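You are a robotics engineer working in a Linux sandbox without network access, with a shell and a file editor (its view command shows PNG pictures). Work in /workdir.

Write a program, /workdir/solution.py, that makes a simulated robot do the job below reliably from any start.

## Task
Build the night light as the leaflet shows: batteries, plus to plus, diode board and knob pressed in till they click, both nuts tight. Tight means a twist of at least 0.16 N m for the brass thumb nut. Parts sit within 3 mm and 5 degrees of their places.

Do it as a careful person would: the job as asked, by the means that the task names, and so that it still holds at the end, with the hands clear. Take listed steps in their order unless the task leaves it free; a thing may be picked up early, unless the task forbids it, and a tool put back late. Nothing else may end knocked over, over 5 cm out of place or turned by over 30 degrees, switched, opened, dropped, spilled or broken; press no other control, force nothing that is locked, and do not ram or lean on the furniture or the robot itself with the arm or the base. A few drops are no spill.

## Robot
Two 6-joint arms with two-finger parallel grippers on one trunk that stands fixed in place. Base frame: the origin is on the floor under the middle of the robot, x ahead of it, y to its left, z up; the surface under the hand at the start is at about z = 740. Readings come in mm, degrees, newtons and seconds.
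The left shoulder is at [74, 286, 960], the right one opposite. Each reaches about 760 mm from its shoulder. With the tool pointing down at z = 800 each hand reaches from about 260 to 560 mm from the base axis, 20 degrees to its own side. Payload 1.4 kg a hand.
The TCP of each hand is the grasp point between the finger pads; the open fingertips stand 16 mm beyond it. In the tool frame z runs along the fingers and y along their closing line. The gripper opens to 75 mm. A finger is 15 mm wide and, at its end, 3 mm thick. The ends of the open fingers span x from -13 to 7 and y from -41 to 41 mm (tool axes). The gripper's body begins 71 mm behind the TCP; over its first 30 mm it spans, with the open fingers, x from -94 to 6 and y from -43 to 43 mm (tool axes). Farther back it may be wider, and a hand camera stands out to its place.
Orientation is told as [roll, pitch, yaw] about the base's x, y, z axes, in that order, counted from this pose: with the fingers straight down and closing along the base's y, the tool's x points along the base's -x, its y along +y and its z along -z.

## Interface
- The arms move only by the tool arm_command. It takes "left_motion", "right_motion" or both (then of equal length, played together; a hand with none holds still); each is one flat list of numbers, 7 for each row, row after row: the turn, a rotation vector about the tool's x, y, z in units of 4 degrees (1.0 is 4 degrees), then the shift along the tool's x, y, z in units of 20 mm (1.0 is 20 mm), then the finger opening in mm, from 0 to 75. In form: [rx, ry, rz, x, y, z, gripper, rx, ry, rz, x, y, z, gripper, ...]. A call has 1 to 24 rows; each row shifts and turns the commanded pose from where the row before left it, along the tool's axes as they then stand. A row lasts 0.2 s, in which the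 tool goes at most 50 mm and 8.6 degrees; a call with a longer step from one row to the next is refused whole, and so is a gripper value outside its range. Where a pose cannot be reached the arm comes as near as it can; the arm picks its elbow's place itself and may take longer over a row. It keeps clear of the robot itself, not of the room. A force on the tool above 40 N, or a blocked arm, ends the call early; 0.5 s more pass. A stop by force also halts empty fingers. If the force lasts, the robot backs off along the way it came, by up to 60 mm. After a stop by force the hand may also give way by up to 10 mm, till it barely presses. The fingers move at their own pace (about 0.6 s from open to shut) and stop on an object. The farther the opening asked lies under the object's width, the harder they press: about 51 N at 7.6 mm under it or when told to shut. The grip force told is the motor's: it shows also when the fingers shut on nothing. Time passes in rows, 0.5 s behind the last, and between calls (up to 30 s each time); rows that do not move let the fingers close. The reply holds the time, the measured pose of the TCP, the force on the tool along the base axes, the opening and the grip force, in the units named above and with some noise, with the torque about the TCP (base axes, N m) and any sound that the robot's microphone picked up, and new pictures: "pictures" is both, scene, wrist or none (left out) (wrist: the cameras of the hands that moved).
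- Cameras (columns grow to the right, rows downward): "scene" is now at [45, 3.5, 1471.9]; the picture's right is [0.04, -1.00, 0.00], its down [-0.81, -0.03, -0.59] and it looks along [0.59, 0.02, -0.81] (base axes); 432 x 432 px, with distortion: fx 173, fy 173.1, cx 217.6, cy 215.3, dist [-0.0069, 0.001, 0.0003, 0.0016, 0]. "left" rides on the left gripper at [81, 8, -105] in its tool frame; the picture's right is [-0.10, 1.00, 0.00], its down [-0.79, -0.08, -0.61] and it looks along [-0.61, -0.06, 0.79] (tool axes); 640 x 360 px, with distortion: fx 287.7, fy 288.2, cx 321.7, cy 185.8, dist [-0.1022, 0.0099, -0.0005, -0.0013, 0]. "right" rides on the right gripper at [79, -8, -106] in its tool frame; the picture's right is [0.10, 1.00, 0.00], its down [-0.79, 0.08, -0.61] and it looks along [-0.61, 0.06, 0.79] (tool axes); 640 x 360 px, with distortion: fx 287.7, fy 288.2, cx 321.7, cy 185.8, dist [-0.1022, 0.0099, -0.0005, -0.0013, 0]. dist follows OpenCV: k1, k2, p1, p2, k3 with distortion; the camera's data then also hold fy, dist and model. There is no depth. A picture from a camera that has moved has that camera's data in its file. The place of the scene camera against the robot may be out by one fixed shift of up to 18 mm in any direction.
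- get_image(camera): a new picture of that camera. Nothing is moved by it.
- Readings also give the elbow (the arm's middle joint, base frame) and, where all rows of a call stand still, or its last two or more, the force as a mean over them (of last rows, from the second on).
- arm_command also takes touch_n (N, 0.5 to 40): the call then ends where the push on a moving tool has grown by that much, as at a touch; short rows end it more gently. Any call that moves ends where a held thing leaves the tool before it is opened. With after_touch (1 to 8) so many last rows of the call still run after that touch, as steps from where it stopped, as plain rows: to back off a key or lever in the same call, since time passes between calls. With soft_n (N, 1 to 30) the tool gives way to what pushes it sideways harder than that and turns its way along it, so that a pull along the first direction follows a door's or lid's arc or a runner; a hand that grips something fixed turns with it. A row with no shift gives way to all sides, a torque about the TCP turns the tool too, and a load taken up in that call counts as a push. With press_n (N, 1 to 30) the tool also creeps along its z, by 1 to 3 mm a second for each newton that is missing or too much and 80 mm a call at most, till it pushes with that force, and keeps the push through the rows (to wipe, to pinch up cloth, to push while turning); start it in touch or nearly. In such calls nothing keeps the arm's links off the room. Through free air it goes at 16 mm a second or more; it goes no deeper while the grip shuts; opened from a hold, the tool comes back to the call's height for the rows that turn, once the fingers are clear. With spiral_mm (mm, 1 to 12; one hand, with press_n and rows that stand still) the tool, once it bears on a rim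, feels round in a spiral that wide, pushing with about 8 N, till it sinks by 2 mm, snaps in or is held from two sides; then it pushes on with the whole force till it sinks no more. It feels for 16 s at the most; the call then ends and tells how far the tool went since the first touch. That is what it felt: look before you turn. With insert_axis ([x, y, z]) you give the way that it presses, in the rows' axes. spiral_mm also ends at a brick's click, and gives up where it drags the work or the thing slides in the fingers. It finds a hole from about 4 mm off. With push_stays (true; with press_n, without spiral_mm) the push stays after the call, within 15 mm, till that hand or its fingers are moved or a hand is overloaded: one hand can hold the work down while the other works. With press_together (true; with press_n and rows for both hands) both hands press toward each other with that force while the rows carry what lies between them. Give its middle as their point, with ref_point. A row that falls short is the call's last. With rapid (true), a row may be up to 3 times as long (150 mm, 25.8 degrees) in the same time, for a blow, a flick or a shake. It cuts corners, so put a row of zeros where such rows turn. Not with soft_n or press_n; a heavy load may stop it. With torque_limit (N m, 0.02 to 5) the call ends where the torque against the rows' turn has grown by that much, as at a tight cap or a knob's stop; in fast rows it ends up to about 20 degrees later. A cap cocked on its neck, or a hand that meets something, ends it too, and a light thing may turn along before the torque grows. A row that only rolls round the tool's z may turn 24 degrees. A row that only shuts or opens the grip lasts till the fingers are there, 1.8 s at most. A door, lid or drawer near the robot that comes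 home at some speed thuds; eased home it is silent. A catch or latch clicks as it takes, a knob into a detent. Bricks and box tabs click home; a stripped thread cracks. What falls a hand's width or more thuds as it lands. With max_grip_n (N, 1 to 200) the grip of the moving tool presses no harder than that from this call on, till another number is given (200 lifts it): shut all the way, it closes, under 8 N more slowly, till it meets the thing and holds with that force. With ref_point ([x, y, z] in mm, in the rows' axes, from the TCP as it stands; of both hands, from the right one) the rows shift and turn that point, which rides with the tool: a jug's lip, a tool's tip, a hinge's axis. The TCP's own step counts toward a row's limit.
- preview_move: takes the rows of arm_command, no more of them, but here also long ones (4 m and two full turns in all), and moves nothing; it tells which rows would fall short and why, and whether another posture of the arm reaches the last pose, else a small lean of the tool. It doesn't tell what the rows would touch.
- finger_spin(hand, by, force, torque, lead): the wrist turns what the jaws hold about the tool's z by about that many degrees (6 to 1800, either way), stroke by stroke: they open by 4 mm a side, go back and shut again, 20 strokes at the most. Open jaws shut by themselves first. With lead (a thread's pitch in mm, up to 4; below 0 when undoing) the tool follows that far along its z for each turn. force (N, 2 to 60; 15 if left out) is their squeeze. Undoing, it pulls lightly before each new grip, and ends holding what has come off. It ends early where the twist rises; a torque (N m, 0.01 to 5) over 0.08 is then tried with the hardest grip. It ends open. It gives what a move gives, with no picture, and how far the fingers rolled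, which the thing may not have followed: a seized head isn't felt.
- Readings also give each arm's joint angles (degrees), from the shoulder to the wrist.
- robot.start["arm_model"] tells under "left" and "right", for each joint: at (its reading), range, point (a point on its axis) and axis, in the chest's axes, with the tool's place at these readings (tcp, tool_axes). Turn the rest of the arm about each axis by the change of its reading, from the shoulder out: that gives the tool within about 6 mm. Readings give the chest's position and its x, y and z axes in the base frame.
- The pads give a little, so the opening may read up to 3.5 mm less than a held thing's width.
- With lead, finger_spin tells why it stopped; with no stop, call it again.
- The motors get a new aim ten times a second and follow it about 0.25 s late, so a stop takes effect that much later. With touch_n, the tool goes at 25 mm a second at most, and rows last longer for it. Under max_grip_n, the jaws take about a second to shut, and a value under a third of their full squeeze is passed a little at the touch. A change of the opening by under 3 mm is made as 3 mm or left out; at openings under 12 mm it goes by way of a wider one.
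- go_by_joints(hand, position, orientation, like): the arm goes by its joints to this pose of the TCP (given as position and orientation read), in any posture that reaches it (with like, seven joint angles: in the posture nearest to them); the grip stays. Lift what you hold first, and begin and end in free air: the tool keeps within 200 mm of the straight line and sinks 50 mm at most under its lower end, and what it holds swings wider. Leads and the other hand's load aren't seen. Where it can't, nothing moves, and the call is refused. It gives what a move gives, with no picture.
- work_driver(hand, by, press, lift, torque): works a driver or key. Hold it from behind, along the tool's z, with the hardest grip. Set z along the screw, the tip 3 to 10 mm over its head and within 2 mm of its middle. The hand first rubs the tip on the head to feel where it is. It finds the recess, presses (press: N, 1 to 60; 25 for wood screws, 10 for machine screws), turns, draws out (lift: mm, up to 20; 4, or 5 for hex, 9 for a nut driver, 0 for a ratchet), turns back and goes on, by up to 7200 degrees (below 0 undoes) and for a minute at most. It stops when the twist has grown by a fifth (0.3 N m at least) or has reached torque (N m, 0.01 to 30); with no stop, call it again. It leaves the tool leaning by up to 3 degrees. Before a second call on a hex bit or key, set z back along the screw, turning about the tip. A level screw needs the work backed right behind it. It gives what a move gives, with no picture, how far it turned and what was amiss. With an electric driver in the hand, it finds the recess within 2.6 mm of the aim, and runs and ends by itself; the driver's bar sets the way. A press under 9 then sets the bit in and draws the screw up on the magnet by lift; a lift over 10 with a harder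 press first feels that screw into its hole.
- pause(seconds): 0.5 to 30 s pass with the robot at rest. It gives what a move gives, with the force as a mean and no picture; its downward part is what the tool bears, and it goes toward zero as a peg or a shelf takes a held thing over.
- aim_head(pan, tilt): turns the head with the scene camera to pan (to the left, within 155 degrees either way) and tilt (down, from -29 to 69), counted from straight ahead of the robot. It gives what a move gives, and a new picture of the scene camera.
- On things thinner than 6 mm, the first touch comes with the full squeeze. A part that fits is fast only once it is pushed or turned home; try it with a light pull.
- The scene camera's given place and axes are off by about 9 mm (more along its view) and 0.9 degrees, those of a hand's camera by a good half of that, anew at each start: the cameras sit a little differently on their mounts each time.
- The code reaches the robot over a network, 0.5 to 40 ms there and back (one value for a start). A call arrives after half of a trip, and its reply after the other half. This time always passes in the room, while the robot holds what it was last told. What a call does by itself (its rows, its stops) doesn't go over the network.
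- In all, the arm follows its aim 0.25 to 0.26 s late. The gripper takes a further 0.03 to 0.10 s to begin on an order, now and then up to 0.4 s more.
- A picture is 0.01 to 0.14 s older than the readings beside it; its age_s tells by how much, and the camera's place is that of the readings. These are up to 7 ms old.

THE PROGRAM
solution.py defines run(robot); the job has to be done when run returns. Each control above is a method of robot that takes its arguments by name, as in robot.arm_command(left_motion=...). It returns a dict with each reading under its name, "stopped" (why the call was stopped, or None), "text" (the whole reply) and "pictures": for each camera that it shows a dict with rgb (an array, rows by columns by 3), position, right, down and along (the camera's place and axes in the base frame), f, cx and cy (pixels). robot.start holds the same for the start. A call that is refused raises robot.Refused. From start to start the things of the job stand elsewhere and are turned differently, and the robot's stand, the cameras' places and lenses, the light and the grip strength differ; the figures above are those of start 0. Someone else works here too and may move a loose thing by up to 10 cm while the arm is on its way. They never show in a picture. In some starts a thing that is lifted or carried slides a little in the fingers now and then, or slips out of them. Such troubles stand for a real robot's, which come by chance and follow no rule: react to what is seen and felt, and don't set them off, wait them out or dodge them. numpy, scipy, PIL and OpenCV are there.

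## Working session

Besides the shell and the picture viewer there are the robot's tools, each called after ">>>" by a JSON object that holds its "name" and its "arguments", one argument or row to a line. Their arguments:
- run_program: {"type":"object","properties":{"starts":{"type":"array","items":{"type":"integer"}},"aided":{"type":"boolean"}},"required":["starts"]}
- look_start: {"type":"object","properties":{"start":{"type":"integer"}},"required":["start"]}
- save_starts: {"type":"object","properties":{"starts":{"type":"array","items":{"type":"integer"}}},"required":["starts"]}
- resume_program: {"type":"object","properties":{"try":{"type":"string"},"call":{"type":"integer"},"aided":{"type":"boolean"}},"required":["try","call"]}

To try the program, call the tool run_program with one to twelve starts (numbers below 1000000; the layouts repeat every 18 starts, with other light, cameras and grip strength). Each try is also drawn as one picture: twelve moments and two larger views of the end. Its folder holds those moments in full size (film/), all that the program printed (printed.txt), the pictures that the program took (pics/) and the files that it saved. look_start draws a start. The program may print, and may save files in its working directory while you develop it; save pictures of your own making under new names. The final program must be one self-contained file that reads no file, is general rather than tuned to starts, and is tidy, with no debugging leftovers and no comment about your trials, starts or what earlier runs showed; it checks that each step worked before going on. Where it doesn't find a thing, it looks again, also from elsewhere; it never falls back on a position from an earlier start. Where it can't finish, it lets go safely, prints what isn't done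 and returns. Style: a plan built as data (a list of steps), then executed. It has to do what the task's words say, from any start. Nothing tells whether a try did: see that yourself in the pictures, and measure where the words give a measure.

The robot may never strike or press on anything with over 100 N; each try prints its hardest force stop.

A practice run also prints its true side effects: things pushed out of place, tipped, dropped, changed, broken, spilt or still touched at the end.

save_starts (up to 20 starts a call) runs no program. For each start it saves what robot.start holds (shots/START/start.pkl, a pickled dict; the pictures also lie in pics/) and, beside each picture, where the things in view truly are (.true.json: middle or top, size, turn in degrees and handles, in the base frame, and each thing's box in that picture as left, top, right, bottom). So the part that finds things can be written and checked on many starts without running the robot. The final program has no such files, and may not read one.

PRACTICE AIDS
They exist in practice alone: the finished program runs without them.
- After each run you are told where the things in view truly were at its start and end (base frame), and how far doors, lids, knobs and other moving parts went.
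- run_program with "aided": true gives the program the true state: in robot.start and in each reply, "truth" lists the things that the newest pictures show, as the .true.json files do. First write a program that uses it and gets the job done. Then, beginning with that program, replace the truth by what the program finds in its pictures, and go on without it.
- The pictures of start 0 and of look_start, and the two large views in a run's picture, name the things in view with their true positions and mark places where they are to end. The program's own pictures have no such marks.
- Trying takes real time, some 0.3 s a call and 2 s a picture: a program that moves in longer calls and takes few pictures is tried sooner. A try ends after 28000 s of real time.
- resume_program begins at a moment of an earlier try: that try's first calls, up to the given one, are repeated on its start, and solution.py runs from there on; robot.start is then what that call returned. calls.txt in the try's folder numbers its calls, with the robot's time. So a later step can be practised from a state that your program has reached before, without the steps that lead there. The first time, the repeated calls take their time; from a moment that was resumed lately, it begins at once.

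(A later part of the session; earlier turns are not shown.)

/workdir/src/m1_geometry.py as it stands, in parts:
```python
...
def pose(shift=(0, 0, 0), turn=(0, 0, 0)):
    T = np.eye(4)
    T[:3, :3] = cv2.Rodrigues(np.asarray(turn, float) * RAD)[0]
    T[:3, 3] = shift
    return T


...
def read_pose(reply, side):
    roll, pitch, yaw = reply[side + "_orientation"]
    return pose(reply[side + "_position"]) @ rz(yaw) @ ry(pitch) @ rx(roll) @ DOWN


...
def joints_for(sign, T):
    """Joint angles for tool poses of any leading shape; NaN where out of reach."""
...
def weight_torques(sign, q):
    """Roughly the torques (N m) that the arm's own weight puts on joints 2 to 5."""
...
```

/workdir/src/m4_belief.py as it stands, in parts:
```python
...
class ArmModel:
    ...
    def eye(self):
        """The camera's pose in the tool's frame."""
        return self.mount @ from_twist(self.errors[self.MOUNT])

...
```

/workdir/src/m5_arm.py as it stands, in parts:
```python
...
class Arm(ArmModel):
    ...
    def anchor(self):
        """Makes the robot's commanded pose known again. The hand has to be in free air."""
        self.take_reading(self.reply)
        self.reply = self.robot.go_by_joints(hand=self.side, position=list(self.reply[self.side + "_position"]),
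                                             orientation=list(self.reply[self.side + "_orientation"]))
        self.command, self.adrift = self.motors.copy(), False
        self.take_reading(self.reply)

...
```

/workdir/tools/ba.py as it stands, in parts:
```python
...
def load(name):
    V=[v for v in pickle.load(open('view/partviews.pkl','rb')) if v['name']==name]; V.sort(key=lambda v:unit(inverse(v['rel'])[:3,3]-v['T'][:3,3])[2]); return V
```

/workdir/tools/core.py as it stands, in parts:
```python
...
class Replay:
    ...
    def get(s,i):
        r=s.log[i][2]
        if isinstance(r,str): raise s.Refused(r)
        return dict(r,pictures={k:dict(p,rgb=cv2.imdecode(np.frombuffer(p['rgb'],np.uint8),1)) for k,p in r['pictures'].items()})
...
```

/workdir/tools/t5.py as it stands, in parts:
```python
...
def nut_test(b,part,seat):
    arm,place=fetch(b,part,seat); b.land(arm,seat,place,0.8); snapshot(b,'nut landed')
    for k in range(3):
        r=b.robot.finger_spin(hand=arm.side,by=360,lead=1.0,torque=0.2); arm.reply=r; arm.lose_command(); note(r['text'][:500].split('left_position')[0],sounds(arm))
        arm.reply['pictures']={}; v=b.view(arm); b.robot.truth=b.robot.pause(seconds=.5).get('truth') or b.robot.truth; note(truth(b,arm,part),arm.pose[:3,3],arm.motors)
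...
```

>>> {"name": "run_program", "arguments": {
  "starts": [17,35,53,71],
  "aided": true
}}

```text
start 17: the program crashed; ended at 31 s after 15 calls; force stops 0; side effects: light diodes is still touched; picture: runs/017_start17/film.png
truly, at the start (base frame, mm): night light base middle [366.0, -11.0, 769.0], turned 167.0 degrees; walnut frame middle [306.0, 451.0, 755.0], turned -86.0 degrees; white acrylic frame middle [503.0, 332.0, 761.0], turned -97.0 degrees; slotted top plate middle [414.0, 343.0, 761.0], turned -97.0 degrees; orange acrylic pane middle [432.0, -261.0, 775.0], turned -87.0 degrees; green acrylic pane middle [514.0, -385.0, 793.0], turned -87.0 degrees; blue acrylic pane middle [507.0, -257.0, 810.0], turned -87.0 degrees; diode board middle [329.0, -362.0, 751.0], turned 81.0 degrees; dimmer knob middle [336.0, -151.0, 747.0], turned -100.0 degrees; blue battery middle [399.0, -223.0, 753.0], turned 101.0 degrees; blue battery middle [269.0, -157.0, 747.0], turned -148.0 degrees; brass thumb nut middle [233.0, -311.0, 747.0], turned 168.0 degrees; brass thumb nut middle [244.0, -435.0, 747.0], turned 56.0 degrees; pane parts board middle [416.0, -328.0, 750.0], turned -87.0 degrees; frame parts board middle [414.0, 343.0, 748.0], turned -97.0 degrees
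truly, at the end (base frame, mm): night light base middle [366.0, -11.0, 769.0], turned 167.0 degrees; walnut frame middle [306.0, 451.0, 755.0], turned -86.0 degrees; white acrylic frame middle [503.0, 332.0, 761.0], turned -97.0 degrees; slotted top plate middle [414.0, 343.0, 761.0], turned -97.0 degrees; orange acrylic pane middle [432.0, -261.0, 775.0], turned -87.0 degrees; green acrylic pane middle [514.0, -385.0, 793.0], turned -87.0 degrees; blue acrylic pane middle [507.0, -257.0, 810.0], turned -87.0 degrees; diode board middle [333.0, -363.0, 778.0], turned 81.0 degrees; dimmer knob middle [336.0, -151.0, 747.0], turned -100.0 degrees; blue battery middle [399.0, -223.0, 753.0], turned 101.0 degrees; blue battery middle [269.0, -157.0, 747.0], turned -148.0 degrees; brass thumb nut middle [233.0, -311.0, 747.0], turned 168.0 degrees; brass thumb nut middle [244.0, -435.0, 747.0], turned 56.0 degrees; pane parts board middle [416.0, -328.0, 750.0], turned -87.0 degrees; frame parts board middle [414.0, 343.0, 748.0], turned -97.0 degrees
right [ 1.11 -1.23  0.81 -2.28  1.37 -1.41  0.07  0.1   0.8   0.49  3.07 -1.32  8.85 -0.19 -0.15  0.4   0.07 -0.64  0.55]
Traceback (most recent call last):
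  File "solution.py", line 1635, in run
    try: _run(rec)
         ~~~~^^^^^
  File "solution.py", line 1571, in run
    attempt(b,click_in,b.all_of(DIODE)[0],DIODE_SEAT)
    ~~~~~~~^^^^^^^^^^^^^^^^^^^^^^^^^^^^^^^^^^^^^^^^^^
  File "solution.py", line 1554, in attempt
    try: f(b,*a)
         ~^^^^^^
  File "solution.py", line 1493, in click_in
    arm, place = fetch(bench, part, seat)
                 ~~~~~^^^^^^^^^^^^^^^^^^^
  File "solution.py", line 1471, in fetch
    move = bench.carry(part, goals, seat.drop + 18, extra)
  File "solution.py", line 1369, in carry
    self.take(part, move)
    ~~~~~~~~~^^^^^^^^^^^^
  File "solution.py", line 1328, in take
    note("    in hand", to_twist(part.local @ grasp.square), arm.opening, arm.reply[arm.side + "_mean force"])  # dbg
                                                                          ~~~~~~~~~^^^^^^^^^^^^^^^^^^^^^^^^^^
KeyError: 'right_mean force'

start 35: the program crashed; ended at 24 s after 11 calls; force stops 0; side effects: light frame1 is still touched; picture: runs/017_start35/film.png
truly, at the start (base frame, mm): night light base middle [366.0, -11.0, 769.0], turned 167.0 degrees; walnut frame middle [306.0, 451.0, 755.0], turned -86.0 degrees; white acrylic frame middle [503.0, 332.0, 761.0], turned -97.0 degrees; slotted top plate middle [414.0, 343.0, 761.0], turned -97.0 degrees; orange acrylic pane middle [432.0, -261.0, 775.0], turned -87.0 degrees; green acrylic pane middle [514.0, -385.0, 793.0], turned -87.0 degrees; blue acrylic pane middle [507.0, -257.0, 810.0], turned -87.0 degrees; diode board middle [329.0, -362.0, 751.0], turned 81.0 degrees; dimmer knob middle [336.0, -151.0, 747.0], turned -100.0 degrees; blue battery middle [399.0, -223.0, 753.0], turned 101.0 degrees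; blue battery middle [269.0, -157.0, 747.0], turned -148.0 degrees; brass thumb nut middle [233.0, -311.0, 747.0], turned 168.0 degrees; brass thumb nut middle [244.0, -435.0, 747.0], turned 56.0 degrees; frame parts board middle [414.0, 343.0, 748.0], turned -97.0 degrees; pane parts board middle [416.0, -328.0, 750.0], turned -87.0 degrees
truly, at the end (base frame, mm): night light base middle [366.0, -11.0, 769.0], turned 167.0 degrees; walnut frame middle [299.0, 452.0, 781.0], turned -86.0 degrees; white acrylic frame middle [503.0, 332.0, 761.0], turned -97.0 degrees; slotted top plate middle [414.0, 343.0, 761.0], turned -97.0 degrees; orange acrylic pane middle [432.0, -261.0, 775.0], turned -87.0 degrees; green acrylic pane middle [514.0, -385.0, 793.0], turned -87.0 degrees; blue acrylic pane middle [507.0, -257.0, 810.0], turned -87.0 degrees; diode board middle [329.0, -362.0, 751.0], turned 81.0 degrees; dimmer knob middle [336.0, -151.0, 747.0], turned -100.0 degrees; blue battery middle [399.0, -223.0, 753.0], turned 101.0 degrees; blue battery middle [269.0, -157.0, 747.0], turned -148.0 degrees; brass thumb nut middle [233.0, -311.0, 747.0], turned 168.0 degrees; brass thumb nut middle [244.0, -435.0, 747.0], turned 56.0 degrees; frame parts board middle [414.0, 343.0, 748.0], turned -97.0 degrees; pane parts board middle [416.0, -328.0, 750.0], turned -87.0 degrees
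left [ 0.48 -0.63  0.01 -0.82  1.65 -1.02  0.07  0.1   0.8   0.51  2.67  1.65 -2.97 -0.06 -0.23 -0.37 -0.11 -0.38  0.54]
Traceback (most recent call last):
  File "solution.py", line 1635, in run
    try: _run(rec)
         ~~~~^^^^^
  File "solution.py", line 1578, in run
    attempt(b,stack,b.all_of(WALNUT_FRAME)[0],seat_of_layer(0,(0,180))); attempt(b,stack,b.all_of(WHITE_FRAME)[0],seat_of_layer(1,(0,180)))
    ~~~~~~~^^^^^^^^^^^^^^^^^^^^^^^^^^^^^^^^^^^^^^^^^^^^^^^^^^^^^^^^^^^^
  File "solution.py", line 1554, in attempt
    try: f(b,*a)
         ~^^^^^^
  File "solution.py", line 1486, in stack
    arm, place = fetch(bench, part, seat)
                 ~~~~~^^^^^^^^^^^^^^^^^^^
  File "solution.py", line 1471, in fetch
    move = bench.carry(part, goals, seat.drop + 18, extra)
  File "solution.py", line 1369, in carry
    self.take(part, move)
    ~~~~~~~~~^^^^^^^^^^^^
  File "solution.py", line 1328, in take
    note("    in hand", to_twist(part.local @ grasp.square), arm.opening, arm.reply[arm.side + "_mean force"])  # dbg
                                                                          ~~~~~~~~~^^^^^^^^^^^^^^^^^^^^^^^^^^
KeyError: 'left_mean force'

start 53: the program crashed; ended at 49 s after 18 calls; force stops 0; side effects: light knob is still touched; picture: runs/017_start53/film.png
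truly, at the start (base frame, mm): night light base middle [366.0, -11.0, 769.0], turned 167.0 degrees; walnut frame middle [306.0, 451.0, 755.0], turned -86.0 degrees; white acrylic frame middle [503.0, 332.0, 761.0], turned -97.0 degrees; slotted top plate middle [414.0, 343.0, 761.0], turned -97.0 degrees; orange acrylic pane middle [432.0, -261.0, 775.0], turned -87.0 degrees; green acrylic pane middle [514.0, -385.0, 793.0], turned -87.0 degrees; blue acrylic pane middle [507.0, -257.0, 810.0], turned -87.0 degrees; diode board middle [329.0, -362.0, 751.0], turned 81.0 degrees; dimmer knob middle [336.0, -151.0, 747.0], turned -100.0 degrees; blue battery middle [399.0, -223.0, 753.0], turned 101.0 degrees; blue battery middle [269.0, -157.0, 747.0], turned -148.0 degrees; brass thumb nut middle [233.0, -311.0, 747.0], turned 168.0 degrees; brass thumb nut middle [244.0, -435.0, 747.0], turned 56.0 degrees; pane parts board middle [416.0, -328.0, 750.0], turned -87.0 degrees; frame parts board middle [414.0, 343.0, 748.0], turned -97.0 degrees
truly, at the end (base frame, mm): night light base middle [366.0, -11.0, 769.0], turned 167.0 degrees; walnut frame middle [306.0, 451.0, 755.0], turned -86.0 degrees; white acrylic frame middle [503.0, 332.0, 761.0], turned -97.0 degrees; slotted top plate middle [414.0, 343.0, 761.0], turned -97.0 degrees; orange acrylic pane middle [432.0, -261.0, 775.0], turned -87.0 degrees; green acrylic pane middle [514.0, -385.0, 793.0], turned -87.0 degrees; blue acrylic pane middle [507.0, -257.0, 810.0], turned -87.0 degrees; diode board middle [329.0, -362.0, 751.0], turned 81.0 degrees; dimmer knob middle [338.0, -150.0, 774.0], turned -100.0 degrees; blue battery middle [399.0, -223.0, 753.0], turned 101.0 degrees; blue battery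 middle [269.0, -157.0, 747.0], turned -148.0 degrees; brass thumb nut middle [233.0, -311.0, 747.0], turned 168.0 degrees; brass thumb nut middle [244.0, -435.0, 747.0], turned 56.0 degrees; pane parts board middle [416.0, -328.0, 750.0], turned -87.0 degrees; frame parts board middle [414.0, 343.0, 748.0], turned -97.0 degrees; night light leaflet middle [705.0, 116.0, 873.0], turned -92.0 degrees
left [ 0.36 -0.15 -0.08 -0.44  1.46 -1.28  0.04  0.05  0.7   0.5   1.8  -1.47 -2.18  0.53  0.27  0.54 -0.14 -0.35  1.28]
right [ 1.14 -1.04  0.48 -1.99  1.26 -1.5   0.06  0.1   0.8   0.49 -3.71 -0.79 -0.08 -0.13 -0.39 -0.11 -0.03 -0.23  1.13]
Traceback (most recent call last):
  File "solution.py", line 1635, in run
    try: _run(rec)
         ~~~~^^^^^
  File "solution.py", line 1581, in run
    calibrate(b,R); attempt(b,click_in,b.all_of(KNOB)[0],KNOB_SEAT); attempt(b,nut_test,b.all_of(NUT)[0],seat_of_nut(104))
                    ~~~~~~~^^^^^^^^^^^^^^^^^^^^^^^^^^^^^^^^^^^^^^^^
  File "solution.py", line 1554, in attempt
    try: f(b,*a)
         ~^^^^^^
  File "solution.py", line 1493, in click_in
    arm, place = fetch(bench, part, seat)
                 ~~~~~^^^^^^^^^^^^^^^^^^^
  File "solution.py", line 1471, in fetch
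    move = bench.carry(part, goals, seat.drop + 18, extra)
  File "solution.py", line 1369, in carry
    self.take(part, move)
    ~~~~~~~~~^^^^^^^^^^^^
  File "solution.py", line 1328, in take
    note("    in hand", to_twist(part.local @ grasp.square), arm.opening, arm.reply[arm.side + "_mean force"])  # dbg
                                                                          ~~~~~~~~~^^^^^^^^^^^^^^^^^^^^^^^^^^
KeyError: 'right_mean force'

start 71: the program crashed; ended at 30 s after 16 calls; force stops 0; side effects: light base is still touched; picture: runs/017_start71/film.png
truly, at the start (base frame, mm): night light base middle [366.0, -11.0, 769.0], turned 167.0 degrees; walnut frame middle [306.0, 451.0, 755.0], turned -86.0 degrees; white acrylic frame middle [503.0, 332.0, 761.0], turned -97.0 degrees; slotted top plate middle [414.0, 343.0, 761.0], turned -97.0 degrees; orange acrylic pane middle [432.0, -261.0, 775.0], turned -87.0 degrees; green acrylic pane middle [514.0, -385.0, 793.0], turned -87.0 degrees; blue acrylic pane middle [507.0, -257.0, 810.0], turned -87.0 degrees; diode board middle [329.0, -362.0, 751.0], turned 81.0 degrees; dimmer knob middle [336.0, -151.0, 747.0], turned -100.0 degrees; blue battery middle [399.0, -223.0, 753.0], turned 101.0 degrees; blue battery middle [269.0, -157.0, 747.0], turned -148.0 degrees; brass thumb nut middle [233.0, -311.0, 747.0], turned 168.0 degrees; brass thumb nut middle [244.0, -435.0, 747.0], turned 56.0 degrees; frame parts board middle [414.0, 343.0, 748.0], turned -97.0 degrees; pane parts board middle [416.0, -328.0, 750.0], turned -87.0 degrees
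truly, at the end (base frame, mm): night light base middle [361.0, -17.0, 774.0], turned 167.0 degrees; walnut frame middle [306.0, 451.0, 755.0], turned -86.0 degrees; white acrylic frame middle [503.0, 332.0, 761.0], turned -97.0 degrees; slotted top plate middle [414.0, 343.0, 761.0], turned -97.0 degrees; orange acrylic pane middle [432.0, -261.0, 775.0], turned -87.0 degrees; green acrylic pane middle [514.0, -385.0, 793.0], turned -87.0 degrees; blue acrylic pane middle [507.0, -257.0, 810.0], turned -87.0 degrees; dimmer knob middle [336.0, -151.0, 747.0], turned -100.0 degrees; blue battery middle [399.0, -223.0, 753.0], turned 101.0 degrees; blue battery middle [269.0, -157.0, 747.0], turned -148.0 degrees; brass thumb nut middle [233.0, -311.0, 747.0], turned 168.0 degrees; frame parts board middle [414.0, 343.0, 748.0], turned -97.0 degrees; pane parts board middle [416.0, -328.0, 750.0], turned -87.0 degrees; night light leaflet middle [705.0, 116.0, 873.0], turned -92.0 degrees
left [ 0.52 -0.61 -0.07 -0.7   1.76 -0.97  0.07  0.1   0.8   0.51  3.47  1.15 -2.59  0.02  0.53 -0.39 -0.06 -0.74  0.66]
Traceback (most recent call last):
  File "solution.py", line 1635, in run
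    try: _run(rec)
         ~~~~^^^^^
  File "solution.py", line 1584, in run
    calibrate(b,L); goal=at(300,0,743,-90); m=b.carry(b.base,lambda:goal[None]); b.lay_down(m.arm,goal); note(truth(b,L,b.base),to_twist(b.base.pose))
                                              ~~~~~~~^^^^^^^^^^^^^^^^^^^^^^^^^^
  File "solution.py", line 1369, in carry
    self.take(part, move)
    ~~~~~~~~~^^^^^^^^^^^^
  File "solution.py", line 1328, in take
    note("    in hand", to_twist(part.local @ grasp.square), arm.opening, arm.reply[arm.side + "_mean force"])  # dbg
                                                                          ~~~~~~~~~^^^^^^^^^^^^^^^^^^^^^^^^^^
KeyError: 'right_mean force'
```

```bash
cd /workdir; for d in runs/017*; do echo "#### $d $(stat -c %y $d/solution.py | cut -c12-19) $(stat -c %y $d/log.pkl | cut -c12-19)"; cut -c1-200 $d/notes.txt | head -90; done
```

```text
#### runs/017_start17 05:53:00 05:53:33
== click_in diode board
  diode board: right cost 0.0 final True gap 8.0 tool [ -1.5   0.   18.8   0.   -0.  180. ] goal [327.92  -1.93 757.55   0.01  -0.01 167.53]
    [8] diode board True 0.91/141/2.8
    [9] diode board True 0.88/135/2.6
    steer 2 miss 1.94 [0.   0.   0.   0.43 0.09 0.  ]
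    grasp err [-0.14  1.23 -0.34 -0.18  0.04 -0.09]
    [15] diode board True 0.93/109/0.7
Traceback (most recent call last):
  File "solution.py", line 1635, in run
    try: _run(rec)
         ~~~~^^^^^
  File "solution.py", line 1571, in run
    attempt(b,click_in,b.all_of(DIODE)[0],DIODE_SEAT)
    ~~~~~~~^^^^^^^^^^^^^^^^^^^^^^^^^^^^^^^^^^^^^^^^^^
  File "solution.py", line 1554, in attempt
    try: f(b,*a)
         ~^^^^^^
  File "solution.py", line 1493, in click_in
    arm, place = fetch(bench, part, seat)
                 ~~~~~^^^^^^^^^^^^^^^^^^^
  File "solution.py", line 1471, in fetch
    move = bench.carry(part, goals, seat.drop + 18, extra)
  File "solution.py", line 1369, in carry
    self.take(part, move)
    ~~~~~~~~~^^^^^^^^^^^^
  File "solution.py", line 1328, in take
    note("    in hand", to_twist(part.local @ grasp.square), arm.opening, arm.reply[arm.side + "_mean force"])  # dbg
                                                                          ~~~~~~~~~^^^^^^^^^^^^^^^^^^^^^^^^^^
KeyError: 'right_mean force'

#### runs/017_start35 05:53:05 05:53:32
== stack walnut frame
  walnut frame: left cost 0.0 final True gap 8.0 tool [ -1.5   0.   18.3   0.   -0.  180. ] goal [366.11 -11.1  757.55   0.     0.   167.02]
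    [6] walnut frame True 0.78/251/2.5
    [7] walnut frame True 0.79/213/2.5
    steer 0 miss 0.83 [ 0.    0.    0.    0.04 -0.26  0.  ]
    grasp err [-1.42  0.61 -0.05  0.1   0.05 -0.56]
    [11] walnut frame True 0.91/185/0.8
Traceback (most recent call last):
  File "solution.py", line 1635, in run
    try: _run(rec)
         ~~~~^^^^^
  File "solution.py", line 1578, in run
    attempt(b,stack,b.all_of(WALNUT_FRAME)[0],seat_of_layer(0,(0,180))); attempt(b,stack,b.all_of(WHITE_FRAME)[0],seat_of_layer(1,(0,180)))
    ~~~~~~~^^^^^^^^^^^^^^^^^^^^^^^^^^^^^^^^^^^^^^^^^^^^^^^^^^^^^^^^^^^^
  File "solution.py", line 1554, in attempt
    try: f(b,*a)
         ~^^^^^^
  File "solution.py", line 1486, in stack
    arm, place = fetch(bench, part, seat)
                 ~~~~~^^^^^^^^^^^^^^^^^^^
  File "solution.py", line 1471, in fetch
    move = bench.carry(part, goals, seat.drop + 18, extra)
  File "solution.py", line 1369, in carry
    self.take(part, move)
    ~~~~~~~~~^^^^^^^^^^^^
  File "solution.py", line 1328, in take
    note("    in hand", to_twist(part.local @ grasp.square), arm.opening, arm.reply[arm.side + "_mean force"])  # dbg
                                                                          ~~~~~~~~~^^^^^^^^^^^^^^^^^^^^^^^^^^
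KeyError: 'left_mean force'

#### runs/017_start53 05:53:06 05:53:54
== click_in knob
  knob: right cost 0.0 final True gap 8.0 tool [ -1.06   1.06  18.8    0.    -0.   135.  ] goal [390.57 -15.66 788.49   0.05   0.04 167.29]
    [13] knob True 1.00/48/0.9
    [14] knob True 0.98/48/0.7
    steer 0 miss 0.70 [ 0.    0.    0.    0.06 -0.2   0.  ]
    grasp err [ 0.47  0.31  0.31  0.02 -0.16  0.54]
    [18] knob True 1.00/21/0.7
Traceback (most recent call last):
  File "solution.py", line 1635, in run
    try: _run(rec)
         ~~~~^^^^^
  File "solution.py", line 1581, in run
    calibrate(b,R); attempt(b,click_in,b.all_of(KNOB)[0],KNOB_SEAT); attempt(b,nut_test,b.all_of(NUT)[0],seat_of_nut(104))
                    ~~~~~~~^^^^^^^^^^^^^^^^^^^^^^^^^^^^^^^^^^^^^^^^
  File "solution.py", line 1554, in attempt
    try: f(b,*a)
         ~^^^^^^
  File "solution.py", line 1493, in click_in
    arm, place = fetch(bench, part, seat)
                 ~~~~~^^^^^^^^^^^^^^^^^^^
  File "solution.py", line 1471, in fetch
    move = bench.carry(part, goals, seat.drop + 18, extra)
  File "solution.py", line 1369, in carry
    self.take(part, move)
    ~~~~~~~~~^^^^^^^^^^^^
  File "solution.py", line 1328, in take
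    note("    in hand", to_twist(part.local @ grasp.square), arm.opening, arm.reply[arm.side + "_mean force"])  # dbg
                                                                          ~~~~~~~~~^^^^^^^^^^^^^^^^^^^^^^^^^^
KeyError: 'right_mean force'

#### runs/017_start71 05:53:06 05:53:35
  base: right cost 0.0 final True gap 8.0 tool [ -1.5    0.    25.05   0.    -0.   180.  ] goal [300.   0. 743.   0.   0. -90.]
    [6] base True 0.93/348/1.9
    [7] base True 0.99/317/2.8
    steer 3 miss 1.99 [0.   0.   0.   0.44 0.02 0.  ]
    grasp err [-0.28 -2.06  1.08  0.35 -0.07  0.14]
    [16] base True 0.97/180/0.8
Traceback (most recent call last):
  File "solution.py", line 1635, in run
    try: _run(rec)
         ~~~~^^^^^
  File "solution.py", line 1584, in run
    calibrate(b,L); goal=at(300,0,743,-90); m=b.carry(b.base,lambda:goal[None]); b.lay_down(m.arm,goal); note(truth(b,L,b.base),to_twist(b.base.pose))
                                              ~~~~~~~^^^^^^^^^^^^^^^^^^^^^^^^^^
  File "solution.py", line 1369, in carry
    self.take(part, move)
    ~~~~~~~~~^^^^^^^^^^^^
  File "solution.py", line 1328, in take
    note("    in hand", to_twist(part.local @ grasp.square), arm.opening, arm.reply[arm.side + "_mean force"])  # dbg
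                                                                          ~~~~~~~~~^^^^^^^^^^^^^^^^^^^^^^^^^^
KeyError: 'right_mean force'
```

```bash
cd /workdir; cat > tools/c8.py <<'E'
from core import *
def dump(run,a,b):
    L=pickle.load(open(glob.glob('runs/'+run+'*')[0]+'/log.pkl','rb')); prev={}
    for i,(name,kw,r) in enumerate(L):
        if isinstance(r,str): continue
        for side,sg in (('left',1),('right',-1)):
            q=joints_for(sg,read_pose(r,side))
            if (side+'_motion' in kw or kw.get('hand')==side) and a<=i<=b:
                m=np.reshape(kw.get(side+'_motion',[0]*7),(-1,7))
                print(i,f"{r['time_s']:.1f}",len(m),'R' if kw.get('rapid') else ' ','dq',q-prev[side],'p',r[side+'_position'],'F',r[side+'_ft_force'],r[side+'_torque'],r[side+'_opening'],('row0',m[0,:3]*4) if kw.get('rapid') else '')
            prev[side]=q
if __name__=='__main__': dump(sys.argv[1],int(sys.argv[2]),int(sys.argv[3]))
E
python3 tools/c8.py 017_start71 6 16; python3 tools/c8.py 017_start17 8 15
```

```text
6 17.3 12   dq [ 29.72  41.45 -16.29 -24.95   0.83  42.52] p [368.0, -4.9, 821.3] F [-2.7, -2.6, 1.3] [-0.03, 0.1, 0.05] 74.9 
7 19.4 6   dq [-2.14  1.91  2.5  -2.85 -2.2   1.25] p [369.3, -15.1, 798.9] F [0.7, 0.1, 1.7] [-0.05, 0.03, 0.02] 74.9 
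8 20.5 2 R dq [ 0.03 -0.1   0.01 -0.01 -0.2  -0.07] p [369.0, -14.4, 799.7] F [0.6, 0.4, -1.0] [0.02, 0.06, 0.0] 74.9 ('row0', array([ 0.51,  1.93, -0.99]))
9 21.4 2 R dq [ 0.    0.03 -0.06  0.31 -0.04 -0.  ] p [368.1, -14.9, 799.9] F [1.6, -0.2, 0.5] [-0.01, 0.04, 0.01] 74.9 ('row0', array([1.07, 3.48, 0.05]))
10 22.3 2 R dq [ 0.    0.06 -0.04  0.26 -0.04 -0.  ] p [367.2, -15.4, 799.8] F [0.1, 0.8, -0.1] [0.01, 0.04, 0.01] 74.9 ('row0', array([2.89, 2.24, 0.11]))
11 24.1 6   dq [ 0.34  2.25  1.71 -3.63  0.88  0.03] p [365.5, -16.8, 775.7] F [-0.1, 0.4, 1.5] [0.02, 0.04, 0.0] 74.9 
12 25.0 2   dq [-0.01  0.8  -0.14  0.34 -0.5   0.05] p [362.2, -17.6, 771.2] F [-2.9, -2.8, 1.3] [0.0, -0.07, 0.01] 74.9 
13 25.9 2   dq [ 0.07 -0.2  -0.49  0.21  0.64 -0.  ] p [365.2, -17.0, 773.9] F [-0.1, -1.9, -0.7] [0.09, -0.04, 0.01] 74.9 
14 27.3 2   dq [-0.03  0.07 -0.05 -0.57 -0.28  0.08] p [366.8, -15.0, 773.4] F [-0.8, -0.5, 0.6] [0.19, -0.07, 0.02] 57.7 
15 28.2 2   dq [0. 0. 0. 0. 0. 0.] p [366.8, -15.0, 773.4] F [-0.8, -0.1, 0.2] [0.21, -0.04, -0.02] 57.7 
16 29.8 5   dq [-0.09 -0.16 -1.01  3.29 -0.15 -0.07] p [361.4, -19.4, 780.1] F [0.1, -0.1, -9.2] [0.08, -0.03, 0.01] 57.7 
8 21.7 24   dq [-60.42 -34.34  56.25 -21.02   1.05  36.97] p [324.1, -365.0, 807.8] F [0.1, -0.5, 2.5] [0.03, 0.06, 0.05] 57.6 
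9 23.4 6   dq [ 0.73  4.48  1.23 -6.83 -0.64  0.53] p [332.2, -362.6, 782.9] F [0.0, -0.7, 1.7] [-0.02, 0.09, 0.03] 57.6 
10 24.4 2 R dq [-0.03 -0.   -0.02 -0.12 -0.33 -0.03] p [333.1, -362.1, 783.2] F [-0.7, 0.1, 0.1] [-0.01, 0.02, -0.01] 57.6 ('row0', array([ 1.28,  1.64, -0.58]))
11 25.3 2 R dq [ 0.04 -0.01 -0.03  0.46 -0.02  0.03] p [331.7, -361.2, 783.5] F [-1.7, -0.5, -0.8] [0.03, 0.01, -0.01] 57.6 ('row0', array([2.8 , 0.88, 0.08]))
12 26.9 5   dq [ 0.33  3.08  1.32 -4.78  0.84  0.26] p [331.3, -361.9, 764.3] F [0.1, -0.8, 1.5] [0.05, 0.01, 0.02] 57.6 
13 28.3 2   dq [-0.06 -0.03 -0.   -0.05 -0.11 -0.06] p [331.6, -362.0, 764.5] F [-0.2, 0.5, -0.2] [0.01, -0.01, -0.02] 41.6 
14 29.2 2   dq [-0.02  0.01 -0.01  0.    0.   -0.02] p [331.6, -362.1, 764.5] F [0.1, 0.4, -0.6] [0.0, 0.01, 0.03] 41.6 
15 30.7 5   dq [ 0.08 -4.85 -1.44  5.79  0.    0.09] p [333.6, -362.5, 791.5] F [-0.3, -0.6, -3.1] [-0.01, -0.03, -0.01] 41.6 
```

```bash
cd /workdir; cat > tools/fr.py <<'E'
from core import *
def records(d):
    L=pickle.load(open(d+'/log.pkl','rb')); cmd={}; prev={}; out=[]
    for i,(name,kw,r) in enumerate(L):
        if isinstance(r,str): continue
        for side,sg in (('left',1),('right',-1)):
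            q=joints_for(sg,read_pose(r,side))
            if name=='go_by_joints' and kw['hand']==side: cmd[side]=read_pose({side+'_position':kw['position'],side+'_orientation':kw['orientation']},side)
            if name=='finger_spin' or r.get('stopped'): cmd.pop(side,None)
            if side+'_motion' in kw and side in cmd:
                C=[joints_for(sg,cmd[side])]
                for m in np.reshape(kw[side+'_motion'],(-1,7)): cmd[side]=cmd[side]@pose(m[3:6]*20,m[:3]*4); C.append(joints_for(sg,cmd[side]))
                out.append(dict(run=d,i=i,side=side,sg=sg,C=np.array(C),q=q,q0=prev[side],rapid=kw.get('rapid'),open=r[side+'_opening'],F=r[side+'_ft_force']))
            prev[side]=q
    return out
if __name__=='__main__':
  R=sum([records(d) for d in sorted(glob.glob('runs/01[4-7]*'))],[])
  R=[r for r in R if not r['rapid'] and len(r['C'])>3 and abs(r['C'][-1]-r['C'][-2]).max()<1e-3 and r['open']>70]
  print(len(R))
  for j in range(6):
    rows=[]
    for r in R:
        way=np.sign(r['C'][-1,j]-r['q'][j]); st=r['C'][-2,j]-r['C'][-3,j]; mv=r['q'][j]-r['q0'][j]
        if abs(st)>.15 and abs(mv)>1.5 and st*mv>0 and np.all(np.diff(r['C'][-4:,j])*st>=-1e-3):
            tq=np.r_[0,weight_torques(r['sg'],r['q']),0][j]; rows.append((r['run']+r['side'],np.sign(st),r['C'][-1,j]-r['q'][j],tq,abs(st),r['q'][j]))
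    G=sorted({x[0] for x in rows}); g=np.array([G.index(x[0]) for x in rows]); w,e,tq,sp,q=[np.array([x[k] for x in rows]) for k in range(1,6)]; I=np.eye(len(G))[g]
    def fit(name,*cols):
        A=np.c_[I,I*w[:,None],np.array(cols).T] if cols else np.c_[I,I*w[:,None]]; x=np.linalg.lstsq(A,e,rcond=None)[0]; print('  ',name,'rms',(e-A@x).std().round(3),x[2*len(G):]); return x,e-A@x
    print('J',j+1,len(e),'tq',tq.mean().round(1),tq.std().round(1)); x,_=fit('const'); big=np.bincount(g)>8; print('    droop',x[:len(G)][big],'fric',x[len(G):][big])
    fit('load',tq,w*abs(tq)); x,res=fit('load+speed',tq,w*abs(tq),w*sp,w*np.minimum(sp,1.5))
    for k in np.where(np.bincount(g)>35)[0]:
        P=np.geomspace(.5,200,4000); m=g==k; pw=abs((res[m,None]*np.exp(2j*np.pi*q[m,None]/P)).mean(0))*2; print('      per',G[k][-12:],m.sum(),P[pw.argmax()].round(2),pw.max().round(2),res[m].std().round(2),end='')
    print()
E
python3 tools/fr.py
```

```text
442
J 1 173 tq 0.0 0.0
   const rms 4.935 []
    droop [ 0.02 -0.31  0.03 -0.07 -0.25  0.07  0.43 -0.27] fric [0.33 3.51 0.23 0.31 0.31 0.38 0.33 0.34]
   load rms 4.935 [0. 0.]
   load+speed rms 4.914 [-0.    0.    0.45  0.13]
      per start11right 42 10.31 0.37 0.5
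J 2 251 tq 7.9 2.3
   const rms 2.652 []
    droop [-0.35 -0.74 -0.21  0.11 -0.11 -0.53 -0.13  0.15] fric [1.57 2.36 1.6  1.52 1.16 1.26 1.17 1.18]
   load rms 2.604 [-0.23  0.27]
   load+speed rms 2.603 [-0.23  0.27 -0.13  0.43]
      per _start5right 48 4.8 3.57 5.88      per start11right 56 94.56 0.51 0.65
J 3 308 tq 4.1 0.5
   const rms 3.91 []
    droop [-0.29  1.79 -0.28 -0.61 -0.11  0.42 -0.23 -0.63] fric [0.84 0.81 1.03 1.11 1.   0.91 1.02 0.97]
   load rms 3.884 [0.48 0.59]
   load+speed rms 3.862 [ 0.71  0.53 -0.48  0.67]
      per _start5right 56 2.33 4.36 8.93      per start11right 69 188.08 0.89 1.03
J 4 302 tq 0.1 0.3
   const rms 4.234 []
    droop [ 0.04 -3.39  0.03  0.07  0.03 -0.23  0.05  0.27] fric [1.42 1.17 1.61 1.33 1.08 1.32 1.11 1.34]
   load rms 4.173 [3.89 2.77]
   load+speed rms 4.152 [ 4.4   3.06  0.39 -0.05]
      per _start5right 53 0.86 5.79 9.74      per start11right 73 4.11 0.62 1.01
J 5 168 tq 0.0 0.1
   const rms 4.149 []
    droop [ 0.14  2.44  0.04 -0.01 -0.01 -0.01  0.06 -0.02] fric [1.17 3.05 1.07 1.32 1.24 1.12 1.13 1.07]
   load rms 3.485 [30.63 41.93]
   load+speed rms 3.473 [30.2  41.19 -0.17  1.04]
      per start11right 43 38.77 2.47 2.0
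J 6 173 tq 0.0 0.0
   const rms 3.425 []
    droop [ -0.04 -15.75  -0.    -0.11  -0.33   0.21   0.31  -0.26] fric [ 0.84 16.75  1.09  0.94  1.14  1.    1.18  1.14]
   load rms 3.425 [0. 0.]
   load+speed rms 3.406 [ 0.    0.   -0.22  1.27]
      per start11right 38 1.95 0.44 0.53
```

```bash
cd /workdir; ls; ls src tools
```

```text
__pycache__
pics
runs
shots
solution.py
src
start0
tools
view
src:
m1_geometry.py
m2_shapes.py
m3_parts.py
m4_belief.py
m5_arm.py
m6_planner.py
m8_job.py
m9_plan.py
z_debug.py

tools:
a.py
a1.py
a2.py
a3.py
a4.py
a5.py
a6.py
a7.py
a8.py
a9.py
b0.py
b1.py
b2.py
b3.py
b4.py
b5.py
b6.py
b7.py
b8.py
ba.py
c0.py
c1.py
c2.py
c3.py
c4.py
c5.py
c6.py
c7.py
c8.py
core.py
fr.py
lay.py
lib0.py
mk.sh
mont.py
pics.py
t1.py
t2.py
t3.py
t4.py
t5.py
t_common.py
vis0.py
```

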